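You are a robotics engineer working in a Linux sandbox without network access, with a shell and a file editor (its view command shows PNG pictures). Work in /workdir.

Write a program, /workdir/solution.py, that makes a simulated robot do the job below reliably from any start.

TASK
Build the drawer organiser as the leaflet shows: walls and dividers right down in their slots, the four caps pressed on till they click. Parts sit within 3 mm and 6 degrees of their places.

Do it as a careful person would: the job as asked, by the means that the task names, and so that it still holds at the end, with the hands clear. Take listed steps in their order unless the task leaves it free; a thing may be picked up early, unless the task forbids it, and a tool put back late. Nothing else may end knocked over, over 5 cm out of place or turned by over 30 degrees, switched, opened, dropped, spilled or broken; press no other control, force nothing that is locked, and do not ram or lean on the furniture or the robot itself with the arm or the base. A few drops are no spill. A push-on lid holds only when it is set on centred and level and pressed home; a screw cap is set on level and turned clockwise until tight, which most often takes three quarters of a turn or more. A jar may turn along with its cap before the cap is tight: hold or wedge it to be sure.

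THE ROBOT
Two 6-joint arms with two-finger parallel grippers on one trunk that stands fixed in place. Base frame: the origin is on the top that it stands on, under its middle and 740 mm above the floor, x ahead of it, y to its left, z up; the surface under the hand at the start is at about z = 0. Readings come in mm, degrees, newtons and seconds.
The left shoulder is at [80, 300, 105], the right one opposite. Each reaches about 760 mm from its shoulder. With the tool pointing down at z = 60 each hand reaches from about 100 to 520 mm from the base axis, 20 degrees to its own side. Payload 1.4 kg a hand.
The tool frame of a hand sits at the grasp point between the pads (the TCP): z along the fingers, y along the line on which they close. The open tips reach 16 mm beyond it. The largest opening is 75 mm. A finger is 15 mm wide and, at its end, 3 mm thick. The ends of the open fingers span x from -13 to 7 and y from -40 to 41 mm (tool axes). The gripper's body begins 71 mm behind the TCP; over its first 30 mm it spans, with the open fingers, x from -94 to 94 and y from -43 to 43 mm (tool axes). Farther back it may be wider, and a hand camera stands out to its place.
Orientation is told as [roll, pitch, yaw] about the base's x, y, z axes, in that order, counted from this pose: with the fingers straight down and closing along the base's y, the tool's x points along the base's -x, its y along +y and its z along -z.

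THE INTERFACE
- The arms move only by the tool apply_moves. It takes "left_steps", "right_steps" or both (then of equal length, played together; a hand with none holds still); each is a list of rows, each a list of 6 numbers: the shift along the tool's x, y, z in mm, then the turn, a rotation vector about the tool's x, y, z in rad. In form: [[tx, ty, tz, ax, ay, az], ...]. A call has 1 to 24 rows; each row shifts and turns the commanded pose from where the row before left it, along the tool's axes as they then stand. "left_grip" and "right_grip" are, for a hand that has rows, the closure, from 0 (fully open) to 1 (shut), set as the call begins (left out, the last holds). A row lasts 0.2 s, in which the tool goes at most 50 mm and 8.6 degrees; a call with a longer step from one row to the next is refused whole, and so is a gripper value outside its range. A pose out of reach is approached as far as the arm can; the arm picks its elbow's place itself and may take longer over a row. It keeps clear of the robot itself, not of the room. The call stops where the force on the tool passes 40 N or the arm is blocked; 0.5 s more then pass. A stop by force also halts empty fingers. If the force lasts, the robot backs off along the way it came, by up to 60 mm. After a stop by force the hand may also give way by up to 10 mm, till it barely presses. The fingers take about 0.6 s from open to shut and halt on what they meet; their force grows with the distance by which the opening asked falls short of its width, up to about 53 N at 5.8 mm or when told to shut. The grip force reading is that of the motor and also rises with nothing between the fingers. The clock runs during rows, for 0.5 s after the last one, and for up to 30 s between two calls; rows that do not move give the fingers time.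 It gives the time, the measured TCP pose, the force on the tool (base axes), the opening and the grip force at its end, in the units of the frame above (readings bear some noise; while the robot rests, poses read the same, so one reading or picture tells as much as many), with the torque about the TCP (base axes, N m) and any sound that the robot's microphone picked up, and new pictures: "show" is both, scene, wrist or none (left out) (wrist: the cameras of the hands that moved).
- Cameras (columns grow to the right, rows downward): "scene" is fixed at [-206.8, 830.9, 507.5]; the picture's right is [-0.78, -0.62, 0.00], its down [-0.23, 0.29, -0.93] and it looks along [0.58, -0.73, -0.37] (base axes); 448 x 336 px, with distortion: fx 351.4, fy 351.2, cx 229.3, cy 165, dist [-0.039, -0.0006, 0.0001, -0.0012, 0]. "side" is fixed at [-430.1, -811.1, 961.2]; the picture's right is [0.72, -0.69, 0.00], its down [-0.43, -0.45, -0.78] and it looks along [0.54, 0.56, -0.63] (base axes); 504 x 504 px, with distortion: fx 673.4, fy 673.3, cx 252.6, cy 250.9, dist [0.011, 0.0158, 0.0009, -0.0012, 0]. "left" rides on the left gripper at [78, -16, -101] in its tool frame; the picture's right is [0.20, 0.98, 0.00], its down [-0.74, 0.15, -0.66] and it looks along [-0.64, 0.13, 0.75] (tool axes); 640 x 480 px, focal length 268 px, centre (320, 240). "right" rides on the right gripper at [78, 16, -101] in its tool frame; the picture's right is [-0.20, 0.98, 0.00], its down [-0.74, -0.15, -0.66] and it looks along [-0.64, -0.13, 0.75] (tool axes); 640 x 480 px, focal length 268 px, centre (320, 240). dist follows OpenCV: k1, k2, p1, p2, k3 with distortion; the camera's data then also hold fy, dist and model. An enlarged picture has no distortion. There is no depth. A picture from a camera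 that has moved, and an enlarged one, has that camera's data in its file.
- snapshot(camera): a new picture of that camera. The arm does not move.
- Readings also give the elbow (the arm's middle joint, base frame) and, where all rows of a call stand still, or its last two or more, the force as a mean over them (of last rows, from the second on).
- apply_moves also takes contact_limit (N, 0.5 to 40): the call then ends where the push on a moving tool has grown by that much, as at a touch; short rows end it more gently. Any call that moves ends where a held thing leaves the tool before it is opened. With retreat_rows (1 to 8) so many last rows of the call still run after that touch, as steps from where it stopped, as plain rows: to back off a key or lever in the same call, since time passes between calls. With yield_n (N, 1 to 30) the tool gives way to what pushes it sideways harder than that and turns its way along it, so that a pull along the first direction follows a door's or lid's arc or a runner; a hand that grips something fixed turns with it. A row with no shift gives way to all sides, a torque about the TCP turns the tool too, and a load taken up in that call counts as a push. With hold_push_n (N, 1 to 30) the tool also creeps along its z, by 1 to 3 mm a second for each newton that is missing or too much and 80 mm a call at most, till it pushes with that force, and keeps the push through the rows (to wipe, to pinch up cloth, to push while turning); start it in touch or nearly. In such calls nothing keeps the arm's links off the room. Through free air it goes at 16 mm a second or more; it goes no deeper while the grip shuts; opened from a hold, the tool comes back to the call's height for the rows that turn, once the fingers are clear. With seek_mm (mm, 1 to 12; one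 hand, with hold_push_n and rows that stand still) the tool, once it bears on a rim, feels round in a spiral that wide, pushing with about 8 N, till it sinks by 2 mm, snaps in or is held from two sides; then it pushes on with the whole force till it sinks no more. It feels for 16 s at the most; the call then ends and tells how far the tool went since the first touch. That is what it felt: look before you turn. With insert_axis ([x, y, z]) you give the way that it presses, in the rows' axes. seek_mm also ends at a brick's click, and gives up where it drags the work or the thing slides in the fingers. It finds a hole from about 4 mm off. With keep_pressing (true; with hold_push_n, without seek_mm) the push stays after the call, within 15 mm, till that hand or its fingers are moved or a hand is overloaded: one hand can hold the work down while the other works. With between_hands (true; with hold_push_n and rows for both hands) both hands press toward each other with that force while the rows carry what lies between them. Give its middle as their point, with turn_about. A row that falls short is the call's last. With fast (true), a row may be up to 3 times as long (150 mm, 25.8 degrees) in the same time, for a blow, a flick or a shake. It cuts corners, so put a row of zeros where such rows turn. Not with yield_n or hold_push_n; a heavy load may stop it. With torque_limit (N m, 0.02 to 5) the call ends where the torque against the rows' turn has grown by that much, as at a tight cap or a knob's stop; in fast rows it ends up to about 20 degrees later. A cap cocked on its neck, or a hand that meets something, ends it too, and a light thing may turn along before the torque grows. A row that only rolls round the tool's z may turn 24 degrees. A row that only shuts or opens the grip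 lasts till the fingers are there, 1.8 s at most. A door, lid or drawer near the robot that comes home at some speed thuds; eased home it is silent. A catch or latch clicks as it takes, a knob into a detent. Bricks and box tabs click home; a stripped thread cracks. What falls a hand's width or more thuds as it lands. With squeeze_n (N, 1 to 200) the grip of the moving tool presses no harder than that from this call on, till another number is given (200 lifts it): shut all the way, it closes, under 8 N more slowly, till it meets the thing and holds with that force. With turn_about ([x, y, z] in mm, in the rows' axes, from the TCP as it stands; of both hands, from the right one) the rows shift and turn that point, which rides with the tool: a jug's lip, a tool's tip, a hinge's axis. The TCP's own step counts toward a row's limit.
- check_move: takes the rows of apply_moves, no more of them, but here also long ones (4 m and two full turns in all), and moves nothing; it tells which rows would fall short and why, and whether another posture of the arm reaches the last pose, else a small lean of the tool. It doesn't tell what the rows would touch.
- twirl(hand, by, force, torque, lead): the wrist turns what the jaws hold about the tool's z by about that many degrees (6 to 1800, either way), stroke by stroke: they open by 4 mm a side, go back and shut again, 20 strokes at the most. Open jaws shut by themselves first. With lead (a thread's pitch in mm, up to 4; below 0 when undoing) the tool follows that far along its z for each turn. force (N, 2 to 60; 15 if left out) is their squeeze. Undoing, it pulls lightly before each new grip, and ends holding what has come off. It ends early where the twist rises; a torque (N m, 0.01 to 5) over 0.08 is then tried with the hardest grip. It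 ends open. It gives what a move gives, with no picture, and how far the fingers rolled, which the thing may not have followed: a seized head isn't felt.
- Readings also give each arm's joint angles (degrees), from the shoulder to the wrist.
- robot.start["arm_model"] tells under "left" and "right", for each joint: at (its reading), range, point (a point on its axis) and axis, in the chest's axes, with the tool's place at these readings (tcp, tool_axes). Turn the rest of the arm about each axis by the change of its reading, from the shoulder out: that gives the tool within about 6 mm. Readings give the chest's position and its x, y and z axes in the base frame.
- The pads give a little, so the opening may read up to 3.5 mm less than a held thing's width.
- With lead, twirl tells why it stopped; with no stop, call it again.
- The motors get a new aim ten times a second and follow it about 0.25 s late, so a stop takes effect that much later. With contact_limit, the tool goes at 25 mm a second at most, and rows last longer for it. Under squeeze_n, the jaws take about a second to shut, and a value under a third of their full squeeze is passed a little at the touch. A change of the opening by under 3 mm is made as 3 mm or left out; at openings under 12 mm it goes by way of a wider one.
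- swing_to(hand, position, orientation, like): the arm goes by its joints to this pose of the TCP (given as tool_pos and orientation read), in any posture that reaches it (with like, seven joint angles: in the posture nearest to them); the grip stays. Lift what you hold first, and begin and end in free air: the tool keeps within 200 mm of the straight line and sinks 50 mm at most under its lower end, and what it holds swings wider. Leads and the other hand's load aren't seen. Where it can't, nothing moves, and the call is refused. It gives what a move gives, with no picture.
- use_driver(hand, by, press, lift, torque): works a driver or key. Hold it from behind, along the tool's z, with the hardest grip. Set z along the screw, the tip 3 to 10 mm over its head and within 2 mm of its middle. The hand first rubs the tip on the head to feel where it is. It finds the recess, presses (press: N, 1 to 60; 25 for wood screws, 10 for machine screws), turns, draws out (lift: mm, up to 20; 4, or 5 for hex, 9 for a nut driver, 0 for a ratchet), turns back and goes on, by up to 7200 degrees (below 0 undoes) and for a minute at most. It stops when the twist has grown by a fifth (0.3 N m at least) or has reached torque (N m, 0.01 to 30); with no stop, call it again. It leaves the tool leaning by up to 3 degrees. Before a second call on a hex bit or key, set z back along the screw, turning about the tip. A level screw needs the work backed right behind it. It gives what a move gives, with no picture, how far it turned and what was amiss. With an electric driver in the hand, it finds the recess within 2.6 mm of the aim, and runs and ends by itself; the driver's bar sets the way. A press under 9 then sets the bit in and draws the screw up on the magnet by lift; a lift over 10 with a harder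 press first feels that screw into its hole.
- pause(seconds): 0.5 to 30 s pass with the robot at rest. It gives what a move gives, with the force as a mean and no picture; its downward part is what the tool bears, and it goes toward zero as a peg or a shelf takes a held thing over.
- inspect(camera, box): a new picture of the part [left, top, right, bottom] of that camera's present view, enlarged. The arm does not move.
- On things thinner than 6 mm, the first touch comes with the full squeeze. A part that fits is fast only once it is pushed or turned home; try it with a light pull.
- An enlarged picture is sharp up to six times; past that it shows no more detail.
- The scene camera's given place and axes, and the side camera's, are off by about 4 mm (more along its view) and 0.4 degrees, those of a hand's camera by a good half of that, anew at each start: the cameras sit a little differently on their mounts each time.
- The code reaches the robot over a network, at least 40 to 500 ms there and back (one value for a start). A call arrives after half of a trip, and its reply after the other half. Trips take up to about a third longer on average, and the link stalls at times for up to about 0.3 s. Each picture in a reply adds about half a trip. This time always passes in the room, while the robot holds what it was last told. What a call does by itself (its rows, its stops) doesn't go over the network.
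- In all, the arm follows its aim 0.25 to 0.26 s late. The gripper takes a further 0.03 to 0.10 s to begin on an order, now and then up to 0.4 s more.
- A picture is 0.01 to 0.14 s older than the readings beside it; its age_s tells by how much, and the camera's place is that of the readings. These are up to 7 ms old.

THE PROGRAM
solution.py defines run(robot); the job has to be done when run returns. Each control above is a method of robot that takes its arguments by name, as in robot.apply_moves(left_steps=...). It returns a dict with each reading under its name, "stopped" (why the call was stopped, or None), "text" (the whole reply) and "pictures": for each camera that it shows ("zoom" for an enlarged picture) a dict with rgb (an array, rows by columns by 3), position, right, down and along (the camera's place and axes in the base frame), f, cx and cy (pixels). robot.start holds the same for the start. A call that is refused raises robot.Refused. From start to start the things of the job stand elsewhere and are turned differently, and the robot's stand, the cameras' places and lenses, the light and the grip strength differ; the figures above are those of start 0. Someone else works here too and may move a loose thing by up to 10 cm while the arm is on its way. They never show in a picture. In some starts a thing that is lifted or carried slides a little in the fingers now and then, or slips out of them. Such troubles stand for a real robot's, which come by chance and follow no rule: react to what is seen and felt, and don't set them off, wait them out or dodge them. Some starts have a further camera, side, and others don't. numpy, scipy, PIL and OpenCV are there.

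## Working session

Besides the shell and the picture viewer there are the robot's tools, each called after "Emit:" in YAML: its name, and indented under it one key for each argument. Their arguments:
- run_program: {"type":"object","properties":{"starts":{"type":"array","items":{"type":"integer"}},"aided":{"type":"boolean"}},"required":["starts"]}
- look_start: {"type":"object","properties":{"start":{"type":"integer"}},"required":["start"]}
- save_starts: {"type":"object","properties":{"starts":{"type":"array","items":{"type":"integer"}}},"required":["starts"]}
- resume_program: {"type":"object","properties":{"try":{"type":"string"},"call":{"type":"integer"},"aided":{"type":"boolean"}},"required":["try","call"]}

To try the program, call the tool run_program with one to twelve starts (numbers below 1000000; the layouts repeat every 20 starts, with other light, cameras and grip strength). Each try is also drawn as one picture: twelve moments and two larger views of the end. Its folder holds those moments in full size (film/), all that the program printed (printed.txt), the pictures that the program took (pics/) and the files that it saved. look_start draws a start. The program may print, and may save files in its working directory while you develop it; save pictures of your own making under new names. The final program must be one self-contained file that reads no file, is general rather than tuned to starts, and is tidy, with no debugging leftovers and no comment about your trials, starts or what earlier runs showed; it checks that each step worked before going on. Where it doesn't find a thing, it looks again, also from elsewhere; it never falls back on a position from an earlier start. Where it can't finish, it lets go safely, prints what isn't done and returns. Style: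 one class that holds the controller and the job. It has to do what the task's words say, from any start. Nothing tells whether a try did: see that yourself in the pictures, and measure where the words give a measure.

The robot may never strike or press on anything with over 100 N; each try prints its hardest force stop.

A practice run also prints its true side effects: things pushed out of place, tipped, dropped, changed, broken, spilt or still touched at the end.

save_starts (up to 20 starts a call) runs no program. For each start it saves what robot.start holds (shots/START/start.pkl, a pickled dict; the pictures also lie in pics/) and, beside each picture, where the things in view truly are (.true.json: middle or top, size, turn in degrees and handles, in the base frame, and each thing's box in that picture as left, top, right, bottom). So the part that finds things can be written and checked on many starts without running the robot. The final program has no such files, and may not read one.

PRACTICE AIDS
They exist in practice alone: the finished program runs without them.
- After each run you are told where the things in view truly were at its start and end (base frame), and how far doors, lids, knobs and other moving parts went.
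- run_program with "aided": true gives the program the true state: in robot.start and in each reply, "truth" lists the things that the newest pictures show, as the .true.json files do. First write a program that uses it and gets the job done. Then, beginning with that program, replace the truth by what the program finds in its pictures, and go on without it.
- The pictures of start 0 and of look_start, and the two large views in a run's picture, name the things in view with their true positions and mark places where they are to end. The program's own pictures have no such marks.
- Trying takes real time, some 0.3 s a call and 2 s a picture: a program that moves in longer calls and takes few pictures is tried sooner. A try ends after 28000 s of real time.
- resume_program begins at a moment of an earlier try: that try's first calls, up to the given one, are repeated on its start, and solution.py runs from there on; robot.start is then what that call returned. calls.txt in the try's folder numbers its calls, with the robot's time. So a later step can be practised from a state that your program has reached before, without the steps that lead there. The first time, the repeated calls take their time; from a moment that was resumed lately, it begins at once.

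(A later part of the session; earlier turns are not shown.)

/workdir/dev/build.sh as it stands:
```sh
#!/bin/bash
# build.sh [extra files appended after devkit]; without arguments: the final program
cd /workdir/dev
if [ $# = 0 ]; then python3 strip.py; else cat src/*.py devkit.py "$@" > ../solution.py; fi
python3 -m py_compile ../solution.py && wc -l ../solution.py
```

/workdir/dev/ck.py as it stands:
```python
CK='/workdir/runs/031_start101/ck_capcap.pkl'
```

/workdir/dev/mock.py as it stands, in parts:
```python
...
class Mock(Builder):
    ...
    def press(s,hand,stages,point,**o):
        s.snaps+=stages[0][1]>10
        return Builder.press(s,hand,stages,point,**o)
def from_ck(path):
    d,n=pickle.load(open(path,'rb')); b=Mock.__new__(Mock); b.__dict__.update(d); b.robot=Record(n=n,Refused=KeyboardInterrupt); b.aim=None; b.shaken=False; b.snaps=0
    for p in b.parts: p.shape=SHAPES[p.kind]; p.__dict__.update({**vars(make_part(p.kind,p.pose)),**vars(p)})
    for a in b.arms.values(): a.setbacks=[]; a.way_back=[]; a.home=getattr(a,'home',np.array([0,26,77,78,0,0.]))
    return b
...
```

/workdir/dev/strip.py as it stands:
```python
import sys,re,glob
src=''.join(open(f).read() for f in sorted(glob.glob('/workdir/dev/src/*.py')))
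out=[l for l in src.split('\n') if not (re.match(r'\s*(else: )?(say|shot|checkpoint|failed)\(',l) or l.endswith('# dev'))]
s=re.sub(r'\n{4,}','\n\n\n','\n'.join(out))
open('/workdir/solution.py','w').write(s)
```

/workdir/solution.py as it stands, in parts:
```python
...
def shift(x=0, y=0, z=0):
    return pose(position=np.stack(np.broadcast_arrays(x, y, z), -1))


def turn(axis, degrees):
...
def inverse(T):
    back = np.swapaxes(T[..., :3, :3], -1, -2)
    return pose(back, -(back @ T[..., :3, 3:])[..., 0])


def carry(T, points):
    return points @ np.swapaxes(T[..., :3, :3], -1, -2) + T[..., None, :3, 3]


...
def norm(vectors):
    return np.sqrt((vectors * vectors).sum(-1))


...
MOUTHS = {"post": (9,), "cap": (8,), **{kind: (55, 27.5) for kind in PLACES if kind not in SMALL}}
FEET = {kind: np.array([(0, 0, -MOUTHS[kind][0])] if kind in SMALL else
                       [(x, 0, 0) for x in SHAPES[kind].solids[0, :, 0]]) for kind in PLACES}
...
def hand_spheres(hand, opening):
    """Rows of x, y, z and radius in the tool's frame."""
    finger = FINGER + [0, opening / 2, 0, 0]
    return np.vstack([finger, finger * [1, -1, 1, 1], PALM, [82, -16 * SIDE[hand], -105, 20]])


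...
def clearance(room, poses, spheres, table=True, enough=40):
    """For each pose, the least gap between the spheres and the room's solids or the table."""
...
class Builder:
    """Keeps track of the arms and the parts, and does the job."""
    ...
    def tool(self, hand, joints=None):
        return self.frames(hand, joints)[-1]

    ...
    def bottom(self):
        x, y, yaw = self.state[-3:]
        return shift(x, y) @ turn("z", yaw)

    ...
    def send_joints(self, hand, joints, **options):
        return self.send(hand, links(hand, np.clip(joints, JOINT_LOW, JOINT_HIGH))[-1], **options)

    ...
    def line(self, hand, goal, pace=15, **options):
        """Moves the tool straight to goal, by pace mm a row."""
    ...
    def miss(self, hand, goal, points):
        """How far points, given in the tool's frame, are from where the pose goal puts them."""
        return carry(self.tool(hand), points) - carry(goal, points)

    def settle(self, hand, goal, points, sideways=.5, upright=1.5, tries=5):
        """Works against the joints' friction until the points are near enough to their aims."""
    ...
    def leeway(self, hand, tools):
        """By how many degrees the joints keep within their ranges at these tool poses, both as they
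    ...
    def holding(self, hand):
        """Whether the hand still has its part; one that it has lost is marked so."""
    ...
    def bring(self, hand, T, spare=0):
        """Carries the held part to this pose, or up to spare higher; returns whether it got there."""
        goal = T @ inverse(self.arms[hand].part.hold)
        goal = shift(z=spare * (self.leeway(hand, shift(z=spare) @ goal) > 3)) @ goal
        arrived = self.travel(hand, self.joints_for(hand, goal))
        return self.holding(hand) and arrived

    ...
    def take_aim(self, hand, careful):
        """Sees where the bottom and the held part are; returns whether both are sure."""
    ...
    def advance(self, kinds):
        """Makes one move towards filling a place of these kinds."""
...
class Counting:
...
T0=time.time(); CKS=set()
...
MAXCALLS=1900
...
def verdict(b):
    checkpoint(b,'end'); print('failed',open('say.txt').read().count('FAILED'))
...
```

```bash
cd /workdir/dev; ./build.sh && python3 lint.py; cat src/d_grasps.py | sed -n 150,195p; sed -n 270,349p src/g_look.py; cat src/h_plan.py | sed -n 1,70p
```

```text
2500 ../solution.py
unused globals {'make_grasps', 'run', '_'}
unused attrs {None, '__init__'}
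unknown self attrs set()
    """The indices of the lowest costs, and of a spread of the other finite ones."""
    order = np.argsort(costs)[:np.isfinite(costs).sum()]
    return np.r_[order[:16], order[16::len(order) // 24 + 1]]


def apart(shape, A, B):
    """The farthest that a point of the shape lies apart in two poses."""
    return norm(carry(A, shape.points) - carry(B, shape.points)).max(-1)


GRASPS = {kind: make_grasps(kind) for kind in PLACES}


# The robot's own feet and its camera mast.
ROBOT = block_shape(*([(15, y - 40, 0), (105, y + 40, 150)] for y in (-300, 300)),
                    *([(15, y - 105, 0), (105, y + 105, 10)] for y in (-300, 300)),
                    [(-60, -60, 0), (90, 60, 130)], [(-60, -40, 0), (50, 40, 400)])
REST = np.array([55, -25, 105, 70, 0, 0])
MIRROR = {"left": np.ones(6), "right": np.array([-1, 1, 1, 1, -1, -1])}

# Joint angles of the left arm from which it sees the middle of the table, and all of its half.
CALIBRATION_POSES = np.array([(-20, 3, 78, 70, -30, 102), (-42, 10, 76, 78, -20, 105),
                              (-45, -15, 110, 78, 0, 0), (-70, 0, 75, 76, 42, -102),
                              (-28, -10, 82, 80, 33, -95)])
OVERVIEW_POSES = np.array([(5, -10, 82, 80, 33, -95), (-28, -10, 82, 80, 33, -95),
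                           (-20, 3, 78, 70, -30, 102), (10, -8, 85, 75, -28, 105),
                           (35, -8, 85, 75, -28, 105)])

# The tallest that small things stand, the space that the organiser will fill, and the space
# that counts as taken before it has been seen.
CLUTTER = 76
SITE = block_shape([(-135, -100, 0), (135, 100, CLUTTER)])
UNSEEN = block_shape([(120, -700, 0), (800, 700, CLUTTER)], [(480, -700, 0), (800, 700, 290)])

# How far a hand stands off to look at what it will grip, and what a regrip costs in a plan.
STAND_OFF = 38
SET_DOWN, HANDOVER, DETOUR = 4, 7, 25

# How many moves in a row may pass without a part going in, and how many there may be in all.
PATIENCE, MOST_MOVES = 30, 320

LEAN = 10
DITHER = np.array([(0, 0), (1.3, 0), (-1.3, 0), (0, 0), (0, 1.3), (0, -1.3),
                   (0, 0), (-1.6, 1), (1.6, -1), (0, 0), (-1.6, -1), (1.6, 1)])
                break
        else:
            raise RuntimeError("the racks were not found")
        for kind in SMALL:
            self.parts += [make_part(kind, self.bottom(), "lost") for _ in PLACES[kind]]
            self.find_lost(kind, views)

    def sight(self, hand, part):
        """Corrects a part's pose from the hand that is about to grip it; returns whether it shows."""
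        shape, T = part.shape, self.whereabouts(part)
        views, others = [self.view(hand, carry(T, shape.points))], self.blockers(part)
        if part.state == "held":
            views.append(of_held(self.view(OTHER[hand], carry(T, shape.points))))
            spread = doubts(1.5, 1.5, 1.5, 1, 1, 1)
        elif part.kind in SMALL:
            spread = doubts(1.5, 1.5, .7, 1.5, 1.5, 2)
        else:
            spread = doubts(2, 2, .4, .7, .2, .5, T)
        fit = locate(views, shape, T, spread, others)
        say("sight", part.kind, hand, "q", float(fit.quality), fit.count, deg(untwist(fit.pose @ inverse(T), carry(T, shape.middle[None])[0])))
        shot(self, views, [(shape, fit.pose)], "sight", T, others)
        seen = fit.quality > .5 and fit.count > 15
        part.pose = fit.pose if seen else T
        return seen

    def check_hold(self, hand, witnessed):
        """Corrects the held part's pose in the hand, allowing for it having slid between the pads
        and for a post or cap being the other way up; returns whether that pose is sure."""
        part, hands = self.arms[hand].part, [hand, OTHER[hand]][:1 + witnessed]
        views = [self.view(each, carry(self.whereabouts(part), part.shape.points)) for each in hands]
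        if witnessed and self.over_bottom(self.whereabouts(part)[:3, 3]):
            self.calibrate(views[1:])
        views[0] = of_held(views[0])
        views[0].pose, tool, others = self.camera(hand), self.tool(hand), self.blockers()
        T, small = tool @ part.hold, part.kind in SMALL
        if witnessed:
            spread = doubts(1, .7, 1, .6, 2 if small else .5, .6, tool)
        else:
            spread = doubts(.6, .6, .5, .6, 2 if small else .4, .6, tool) / (1 + 2 * part.checked)
        fit = firm = refine(views, part.shape, T, spread, others, (10, 8, 6, 4, 3, 2, 2))
        for scale in (1, 3.5):
            spread = doubts(4 * scale, .4, 4 * scale, .3, 6 * scale, .3, tool)
            slid = locate(views, part.shape, fit.pose, spread, others)
            if (slid.quality > fit.quality + (.03 if witnessed else .08)
                    and apart(part.shape, slid.pose, fit.pose) > 1
                    and gaps_at(make_room([(part.shape, slid.pose)]), carry(tool, PAD)).min() < 2):
                fit = slid
            if fit.quality > .6:
                break
        say("hold", len(views), float(firm.quality), float(slid.quality), fit.count, "mv", float(apart(part.shape, slid.pose, firm.pose)), "SLID" * int(fit is not firm), deg(untwist(inverse(tool) @ fit.pose @ inverse(part.hold), part.hold[:3, 3])))
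        shot(self, views, [(part.shape, fit.pose)], "hold", T, others)
        if fit.quality <= .45:
            return False
        part.hold, part.checked = inverse(tool) @ fit.pose, True
        if small:
            holds = part.hold @ UPENDED[part.kind]
            as_thought, *over = (judge(views, part.kind, tool @ hold, others).evidence
                                 for hold in (part.hold, *holds))
            say("way up", part.kind, as_thought - np.array(over))
            if max(over) > as_thought + 10:
                say("FLIPPED")
                part.hold = holds[np.argmax(over)]
                return False
        return witnessed or fit is firm

    def check_seat(self, part, views, lead):
        """The fit of a placed part; it is taken to stand too high if that fits better by lead."""
        seat = self.bottom() @ part.place
        others = [(SHAPES["bottom"], self.bottom())] + [
            (other.shape, self.whereabouts(other)) for other in self.parts
            if other is not part and other.state != "lost"]
        aside, pitch = (2.5, 3) if part.kind in SMALL else (1, .4)
        firm = refine(views, part.shape, seat, doubts(.7, .7, 1, 1, pitch, .4, seat), others, (4, 3, 2, 2))
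        high = locate(views, part.shape, shift(z=4) @ seat,
                      doubts(aside, aside, 6, max(1, pitch), pitch + 2, max(.5, pitch), seat), others)
        fit = high if high.quality > firm.quality + lead else firm
        fit.misses = carry(fit.pose, FEET[part.kind]) - carry(seat, FEET[part.kind])
        fit.height = fit.misses[:, 2].max()
        say("seat", part.kind, float(firm.quality), float(high.quality), fit.count, fit.misses)
        return fit

    # -----------------------------------------------------------------------------------------
    # Planning the grips

    def leeway(self, hand, tools):
        """By how many degrees the joints keep within their ranges at these tool poses, both as they
        read and as they stand: an arm reaches out by as much as its offsets draw the tool in."""
        arm, tools = self.arms[hand], inverse(self.foot(hand)) @ tools
        offsets = self.state[arm.slots][OFFSET]
        read, true = links(hand, [arm.home, arm.home + offsets])[-1][:, :3, 3]
        joints = np.array([solve_joints(hand, T @ tools) for T in (EYE, shift(*read - true))]) - offsets
        return np.minimum(np.minimum(joints - JOINT_LOW, JOINT_HIGH - joints).min((0, -1)),
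                          unfolded(hand, tools) / 3)

    def dread(self, hand, tools):
        """What these tool poses cost for being like those that the hand failed to get to."""
        return sum(2 * np.exp(-(norm(tools[:, :3, 3] - T[:3, 3]) / 90) ** 2
                              - (angle_between(tools, T) / 25) ** 2) for T in self.arms[hand].setbacks[-20:])

    def effort(self, hand, kind, poses, grasps, room, rise, care=1.0):
        """What each grasp costs with the part in each pose, from which it is to rise that far.
        Grasps without room to come, grip and go cost infinitely much."""
        tools = (poses[:, None] @ grasps).reshape(-1, 4, 4)
        width = np.tile(widths(kind, grasps), len(poses))
        index = np.flatnonzero(tools[:, 2, 2] < .1)
        tools, width = tools[index], width[index]
        leeway, gap = np.full((2, len(index)), 40.0)
        for step in (EYE, shift(z=rise), pose(position=STAND_OFF * way_out(tools))):
            keep = leeway > 6 * care
            leeway[keep] = np.minimum(leeway[keep], self.leeway(hand, (step @ tools)[keep]))
        for size, (back, spare) in product(np.unique(width), ((0, 0), (0, 10), (10, 10), (22, 10), (38, 10))):
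            keep = (leeway > 6 * care) & (gap > 1.8 * care) & (width == size)
            away = pose(position=back * way_out(tools[keep])) @ tools[keep]
            spheres = hand_spheres(hand, size + spare)
            gap[keep] = np.minimum(gap[keep], clearance(room, away, spheres, enough=12))
        tilt = np.degrees(np.arccos(np.clip(-tools[:, 2, 2], -1, 1)))
        cost = np.full(len(poses) * len(grasps), np.inf)
        cost[index] = (np.where((leeway > 6 * care) & (gap > 1.8 * care), self.dread(hand, tools), np.inf)
                       + (tilt / 45) ** 2 + 6 / np.maximum(leeway, 1) + 3 / np.maximum(gap, .5))
        return cost.reshape(len(poses), len(grasps))

    def seat_effort(self, hand, kind, place, grasps, room, care=1.0):
        """The same for putting the part in, each way round that it fits."""
        seats = self.bottom() @ place @ ALIKE[kind] @ shift(z=4 * (kind == "cap"))
        return 1.5 * self.effort(hand, kind, seats, grasps, room, MOUTHS[kind][0] + 14, care)

    def resting_poses(self, kind, room, count=70):
        """Poses in which the part can stand free on the table or on the bare bottom."""
        draw = self.random.uniform
        poses = np.vstack([shift(draw(170, 560, 600), draw(-330, 330, 600)),
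                           self.bottom() @ shift(draw(-95, 95, 60), draw(-60, 60, 60), 12)])
        poses = self.random.permutation(poses @ turn("z", draw(-180, 180, len(poses))))
        ends = FEET[kind][:, 0]
        space = np.array([(x, 0, 28, 25) for x in np.linspace(ends[0], ends[-1], 7)])
        return poses[clearance(room, poses, space, False) > 2][:count] @ shift(z=-FEET[kind][0, 2])

    def plan(self, part, place, care=1.0):
        """The cheapest way to get a part to its place: a hand, its grasp, and that hand's next move."""
        kind, room, grasps = part.kind, self.room(part), GRASPS[part.kind]
        holder = [hand for hand, arm in self.arms.items() if arm.part is part]
        if holder:
            starts, care = [(holder[0], inverse(part.hold)[None], np.zeros(1))], .3
        else:
            starts = []
            for hand in SIDE:
                cost = self.effort(hand, kind, part.pose[None], grasps.poses, room, STAND_OFF, care)[0]
                cost += grasps.cost + self.random.uniform(0, 2, len(cost)) * part.failures
                if np.isfinite(cost).any():
                    starts.append((hand, grasps.poses[np.isfinite(cost)], cost[np.isfinite(cost)]))
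        plans = [Record(cost=np.inf, move=None)]
```

```bash
cd /workdir/dev; cat inject3.py; cat mkres.sh res.py; cat wl.py
```

```text
def run(robot):
    start=int(os.getcwd().split('start')[-1])
    b=Builder(Counting(robot)); b.random=np.random.default_rng(start)
    mode=INJECT.get(start); say('MODE',mode); done=[]
    advance=Builder.advance
    def adv(s,kinds):
        if list(kinds)==['post'] and mode is not None and not done:
            posts=[c for c in s.all_of('post','loose') if c.sure]
            if posts:
                c=min(posts,key=lambda c:abs(c.pose[2,2])); c.pose=c.pose@UPENDED['post'][mode]; done.append(c); say('INJECTED',c.pose[:3,3],c.pose[:3,2])
        return advance(s,kinds)
    Builder.advance=adv
    try: b.run()
    finally: verdict(b)
INJECT={399:3,410:3,419:3,400:3,401:0,402:3,406:2,408:3,416:3}
MAXFAIL=14; MAXCALLS=2300
#!/bin/bash
# mkres.sh RUNDIR CKNAME : build a resuming program, print the call number
cd /workdir/dev; echo "CK='/workdir/runs/$1/ck_$2.pkl'" > ck.py; ./build.sh ck.py ${3:-res.py}; grep "checkpoint $2" ../runs/$1/say.txt
def run(robot):
    b=resume(robot,CK)
    try: b.run()
    finally: verdict(b)
import re,glob,numpy as np,pickle,collections
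np.set_printoptions(precision=1,suppress=True,linewidth=190)
arr=lambda l:np.array(re.search(r'\[(.*?)\]',l).group(1).split(),float)
rows=[]
for d in sorted(glob.glob('/workdir/runs/0[45]*')):
    if d[14:17]<'046': continue
    try: L=open(d+'/say.txt').read().split('\n')
    except: continue
    cur=None
    for i,l in enumerate(L):
        m=re.match(r'PLAN (\d+) (.*?) (loose|held) .*-> (\[.*?\]) (\w+) (put|set down|hand over)',l)
        if m: cur=m if m.group(3)=='held' and m.group(6)=='put' and m.group(2) not in('post','cap') else None
        if cur and l.startswith('over') and arr(l)[2]>45 and L[i+1].startswith('in '):
            j=i+2; seq=[]
            while L[j].startswith(('lower','in ')) or L[j].startswith('over') and arr(L[j])[2]<45: seq.append(L[j]); j+=1
            last=arr(seq[-1]) if seq else None
            out='no' if not seq else 'home' if max(last[2],last[5])<3.6 else 'stuck%d'%(last[2]//10*10)
            slid=next((x for x in L[j:j+10] if x.startswith(('hold','PLAN','over'))),'')
            rows.append((d[14:],cur.group(2),cur.group(5),int(L[i+1].split()[1]),arr(l),arr(L[i+1]),out,slid if 'SLID' in slid else ''))
pickle.dump(rows,open('wl.pkl','wb'))
for k in ('long wall','short wall','long divider','cross divider'):
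    R=[r for r in rows if r[1]==k]; print(k,len(R),collections.Counter(r[6] for r in R))
    print('   in z (home):',np.percentile([max(r[5][[2,5]]) for r in R if r[6]=='home'],[0,10,50,90,97,100]))
for r in rows:
    if 'wall' in r[1] and r[6].startswith('stuck'): print(*r[:4],r[5],r[6],re.sub(' +',' ',r[7])[7:])
```

```bash
cd /workdir/dev; cat > ex8.py <<'EOF'
import json
TRIALS=24
def trial(s,hand,place,rng,n,key):
    part=s.arms[hand].part; height=MOUTHS[part.kind][0]
    mouth=s.bottom()@place@shift(0,0,height)
    feet,back=carry(part.hold,FEET[part.kind]),inverse(part.hold)
    def at(side,degrees,ahead,z,x=0):
        return mouth@shift(x,side*(3+ahead),z)@turn('x',-side*degrees)@shift(y=-3*side)@back
    U=rng.uniform
    base=rng.random()<.12
    P=dict(L=U(7,29),diag=rng.choice([0,0,.5,1]),aL=U(-4.5,-1),a2=U(1,9),z2=U(-7,-1.5),a3=U(0,6),wig=int(rng.random()<.25),tol=rng.choice([.6,1]),base=int(base))
    if base: P.update(L=10,diag=0,aL=-2.5,a2=3,z2=-6,a3=3,wig=0,tol=1)
    room=s.room(bottom=False); sph=hand_spheres(hand,8)
    def ease(side,L):
        T=np.array([at(side,L,-5,4),at(side,L,4,-3)]); return min(s.leeway(hand,T).min()-3,clearance(room,T,sph).min()-3)
    side=rng.choice([1,-1])
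    if ease(side,P['L'])<0: side=max((1,-1),key=lambda d:ease(d,P['L']))
    while ease(side,P['L'])<0 and P['L']>10: P['L']-=2
    L=P['L']; P['side']=int(side); P['ease']=float(ease(side,L)); P['best']=int(max((1,-1),key=lambda d:s.leeway(hand,at(d,10,0,0))))
    over=at(side,L,P['aL']-3.5*P['diag'],3.5)
    z1=P['z2']+1 if P['diag']==0 else max(P['z2']+1,-3); a1=P['aL']-P['diag']*z1
    z3=min(P['z2']-1,-4)
    st=[(at(side,L,a1,z1),0,4),(at(side,L,P['a2'],P['z2']),0,4)]
    if P['wig']: st+=[(at(side,L,P['a2'],P['z2'],x),0,2) for x in (4,-4,0)]
    st+=[(at(side,0,P['a3'],z3),0,int(3+L/4))]
    if not s.line(hand,shift(z=1)@over,pace=6): return
    P['settled']=int(s.settle(hand,over,feet,P['tol']))
    R=(s.bottom()@place)[:3,:3]
    P['over']=(s.miss(hand,over,feet)@R).round(2).tolist()
    if norm(s.miss(hand,over,feet)[:,:2]).max()<6:
        s.press(hand,st,feet.mean(0)); P['mid']=s.feet(hand,place).round(2).tolist()
        s.press(hand,[(at(side,0,0,-11),0,3)],feet.mean(0)); P['end']=s.feet(hand,place).round(2).tolist()
    P.update(n=n,key=key,kind=part.kind,hand=hand,call=s.robot.n,tool=s.tool(hand).round(3).tolist(),hold=part.hold.round(3).tolist(),bottom=s.state[-3:].round(2).tolist(),R=R.round(3).tolist())
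    open('trials.txt','a').write(json.dumps({k:(v.item() if hasattr(v,'item') else v) for k,v in P.items()})+'\n')
    depth=height-s.feet(hand,place)[:,2].min()
    s.send_joints(hand,[s.arms[hand].joints])
    s.line(hand,shift(z=depth+12)@s.tool(hand),pace=5)
def run(robot):
    start=int(os.getcwd().split('start')[-1])
    b=Builder(Counting(robot)); b.random=np.random.default_rng(start); rng=np.random.default_rng(start+7)
    insert=Builder.insert; done={}; advance=Builder.advance
    def ins(s,hand,place,attempt):
        part=s.arms[hand].part; key=str(place[:2,3].round())
        if 'wall' in part.kind:
            while done.get(key,0)<TRIALS and time.time()-T0<80*60:
                n=done[key]=done.get(key,0)+1
                trial(s,hand,place,rng,n,key)
                if not s.holding(hand): return False
                above=place@shift(z=MOUTHS[part.kind][0]+12)
                s.bring(hand,s.bottom()@above,12) if n%6==0 else 0
                if not s.holding(hand) or not s.take_aim(hand,n%6==0): return False
        return insert(s,hand,place,attempt)
    def adv(s,kinds):
        if 'long divider' in kinds or time.time()-T0>84*60: raise RuntimeError('experiment over')
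        return advance(s,kinds)
    Builder.insert=ins; Builder.advance=adv
    try: b.run()
    finally: verdict(b)
MAXFAIL=20; MAXCALLS=3000
EOF
./build.sh ex8.py; cat mock.py | head -60
```

```text
2668 ../solution.py
# kinematic mock: runs the job logic from a checkpoint with perfect motion and no vision
from dbg import *
import sys, __main__
def say(*a):
    if a[0] in ('PLAN','FAILED','direction','LOST','NUDGE','ASIDE','LAY DOWN','NO ROUTE') or VERB: print(*[np.round(x,1).ravel() if isinstance(x,np.ndarray) else '%.2f'%x if isinstance(x,float) else x for x in a],'cpu %.0f'%time.process_time(),flush=True)
import dbg
VERB=False
dbg.say=say; dbg.clock=lambda:''; dbg.failed=lambda b,d:d or say('FAILED'); dbg.shot=lambda *a:0; dbg.checkpoint=lambda *a:0; dbg.deg=lambda x:np.r_[x[:3],x[3:]/RAD]
class Mock(Builder):
    def send(s,hand,commands=(),still=0,opening=None,**o):
        arm=s.arms[hand]; s.robot.n+=1
        for c in commands: arm.command=c
        j=solve_joints(hand,arm.command)
        if not np.isfinite(j).all(): arm.command=links(hand,arm.joints)[-1]; return False
        s.note_joints(hand,j); s.reply={'stopped':None,'text':'snap',hand+'_force':[0,0,0]}
        if opening is not None: arm.opening=opening if opening>0 else getattr(s,'wanted',0)
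        return True
    def grip(s,hand,part,grasp):
        w=widths(part.kind,grasp); s.wanted=w-.9
        try: return Builder.grip(s,hand,part,grasp)
        finally: s.wanted=0
    def view(s,*a): return None
    def allowed(s,*a): return True
    def sight(s,hand,part): part.pose=s.whereabouts(part); return True
    def check_hold(s,*a): return True
    def follow_bottom(s,*a): return True
    def examine(s,part,T,quick=False): return Record(pose=part.pose,sure=True)
    def view_assembly(s,p=None): return [1]
    def follow_racks(s,v): pass
    def check_seat(s,*a): return Record(quality=1,count=99,heights=np.zeros(2))
    def press(s,hand,stages,point,**o):
        s.snaps+=stages[0][1]>10
        return Builder.press(s,hand,stages,point,**o)
def from_ck(path):
    d,n=pickle.load(open(path,'rb')); b=Mock.__new__(Mock); b.__dict__.update(d); b.robot=Record(n=n,Refused=KeyboardInterrupt); b.aim=None; b.shaken=False; b.snaps=0
    for p in b.parts: p.shape=SHAPES[p.kind]; p.__dict__.update({**vars(make_part(p.kind,p.pose)),**vars(p)})
    for a in b.arms.values(): a.setbacks=[]; a.way_back=[]; a.home=getattr(a,'home',np.array([0,26,77,78,0,0.]))
    return b
if __name__=='__main__':
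    b=from_ck(sys.argv[1]); b.get_bearings=b.survey=lambda:0
    if 'postpost' not in sys.argv[1]: b.choose_direction=b.draw_bottom=lambda:0
    b.random=np.random.default_rng(int(os.environ.get('SEED',0))); b.run()
```

```bash
cd /workdir/dev; sed -i 's/def check_seat(s,\*a): return Record(quality=1,count=99,heights=np.zeros(2))/def check_seat(s,*a): return Record(quality=1,count=99,height=0,misses=np.zeros((2,3)))/' mock.py
ls ../runs/055_start400/ck_* ; cat > t8.py <<'EOF'
from mock import *
import dbg, json, os
src=open('ex8.py').read()
os.makedirs('/tmp/t8',exist_ok=True); os.chdir('/tmp/t8')
b=from_ck('/workdir/runs/055_start400/ck_longwall.pkl')
g=dbg.__dict__; exec(src.split('def run(robot)')[0],g)
rng=np.random.default_rng(1)
insert=Builder.insert
def ins(s,hand,place,attempt):
    if 'wall' in s.arms[hand].part.kind:
        for n in range(4): g['trial'](s,hand,place,rng,n,'k')
    return insert(s,hand,place,attempt)
Builder.insert=ins
b.get_bearings=b.survey=b.choose_direction=b.draw_bottom=lambda:0
b.run()
print(open('trials.txt').read()[:1500])
EOF
rm -rf /tmp/t8; timeout 500 python3 t8.py 2>&1 | tail -50 | cut -c1-600
```

```text
../runs/055_start400/ck_capcap.pkl
../runs/055_start400/ck_crosider.pkl
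../runs/055_start400/ck_end.pkl
../runs/055_start400/ck_longider.pkl
../runs/055_start400/ck_longwall.pkl
../runs/055_start400/ck_postpost.pkl
PLAN 480 short wall loose [ 334. -245.    7.] -> [123.   0.] right put 1.85  cpu 1
PLAN 486 short wall held [ 334. -245.    7.] -> [123.   0.] right put 1.22  cpu 1
PLAN 525 long wall loose [228. 258.   8.] -> [ 0. 88.] left put 1.45  cpu 2
PLAN 532 long wall held [228. 258.   8.] -> [ 0. 88.] left put 0.90  cpu 2
PLAN 568 short wall loose [ 325. -292.    8.] -> [-123.    0.] right put 1.32  cpu 2
PLAN 575 short wall held [ 325. -292.    8.] -> [-123.    0.] right put 0.81  cpu 3
PLAN 606 long wall loose [274. 258.   8.] -> [  0. -88.] left put 3.18  cpu 3
PLAN 613 long wall held [274. 258.   8.] -> [  0. -88.] left put 2.53  cpu 3
PLAN 650 long divider loose [320. 258.   8.] -> [0. 0.] left put 1.82  cpu 4
PLAN 656 long divider held [320. 258.   8.] -> [0. 0.] left put 1.16  cpu 4
PLAN 673 cross divider loose [ 316. -339.    8.] -> [45.8  0. ] right put 1.64  cpu 4
PLAN 680 cross divider held [ 316. -339.    8.] -> [45.8  0. ] right put 1.00  cpu 4
PLAN 692 cross divider loose [ 308. -386.    8.] -> [-16.   0.] right put 1.52  cpu 5
PLAN 698 cross divider held [ 308. -386.    8.] -> [-16.   0.] right put 0.87  cpu 5
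PLAN 710 cross divider loose [ 299. -434.    9.] -> [-70.2   0. ] right put 1.48  cpu 5
PLAN 716 cross divider held [ 299. -434.    9.] -> [-70.2   0. ] right put 0.83  cpu 5
PLAN 728 cap loose [449. 228.  18.] -> [123.  88.] left put 4.17  cpu 6
PLAN 736 cap held [449. 228.  18.] -> [123.  88.] left put 1.61  cpu 6
PLAN 755 cap loose [450. 290.  18.] -> [123. -88.] left set down 9.12  cpu 11
PLAN 762 cap held [450. 290.  18.] -> [123. -88.] left set down 6.97  cpu 14
PLAN 770 cap loose [224.  86.   8.] -> [123. -88.] right put 2.52  cpu 15
PLAN 778 cap held [224.  86.   8.] -> [123. -88.] right put 1.75  cpu 15
PLAN 793 cap loose [499. 160.  12.] -> [-123.  -88.] left hand over 16.34  cpu 19
PLAN 801 cap held [499. 160.  12.] -> [-123.  -88.] left hand over 14.46  cpu 21
PLAN 812 cap held [324.  75. 129.] -> [-123.  -88.] right put 2.01  cpu 21
PLAN 827 cap loose [416. 363.  17.] -> [-123.   88.] left put 3.30  cpu 22
PLAN 834 cap held [416. 363.  17.] -> [-123.   88.] left put 1.29  cpu 23
The organiser is built.
{"L": 27.910201319170575, "diag": 0.0, "aL": -1.1797269350196466, "a2": 3.4946516160838836, "z2": -4.671704530650834, "a3": 4.966215562922651, "wig": 0, "tol": 0.6, "base": 0, "side": 1, "ease": 37.0, "best": 1, "settled": 1, "over": [[0.26, -0.02, -0.62], [0.26, 0.46, -0.86]], "mid": [[-0.76, 4.52, 48.62], [-0.76, 4.59, 48.75]], "end": [[-0.18, -1.53, 43.2], [-0.18, -1.56, 43.16]], "n": 0, "key": "k", "kind": "short wall", "hand": "right", "call": 491, "tool": [[-0.014, -1.0, 0.007, 414.292], [-0.939, 0.016, 0.343, -56.215], [-0.343, -0.002, -0.939, 94.224], [0.0, 0.0, 0.0, 1.0]], "hold": [[-
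{"L": 10, "diag": 0, "aL": -2.5, "a2": 3, "z2": -6, "a3": 3, "wig": 0, "tol": 1, "base": 1, "side": 1, "ease": 31.112409479465953, "best": 1, "settled": 1, "over": [[0.43, 0.1, -0.69], [0.42, 0.64, -0.77]], "mid": [[-0.31, 2.76, 47.27], [-0.32, 3.04, 47.41]], "end": [[-0.43, -0.54, 42.66], [-0.44, -0.71, 42.34]], "n": 1, "key": "k", "kind": "short wall", "hand": "right", "call": 497, "tool": [[-0.016, -1.0, 0.005, 413.486], [-0.94, 0.017, 0.341, -56.391], [-0.341, 0.001, -0.94, 93.528], [0.0, 0.0, 0.0, 1.0]], "hold": [[-0.939, 0.0, -0.343, 24.014], [-0.0, 1.0, 0.0, -0.0], [0.343, 0.0, -0.939, 
```

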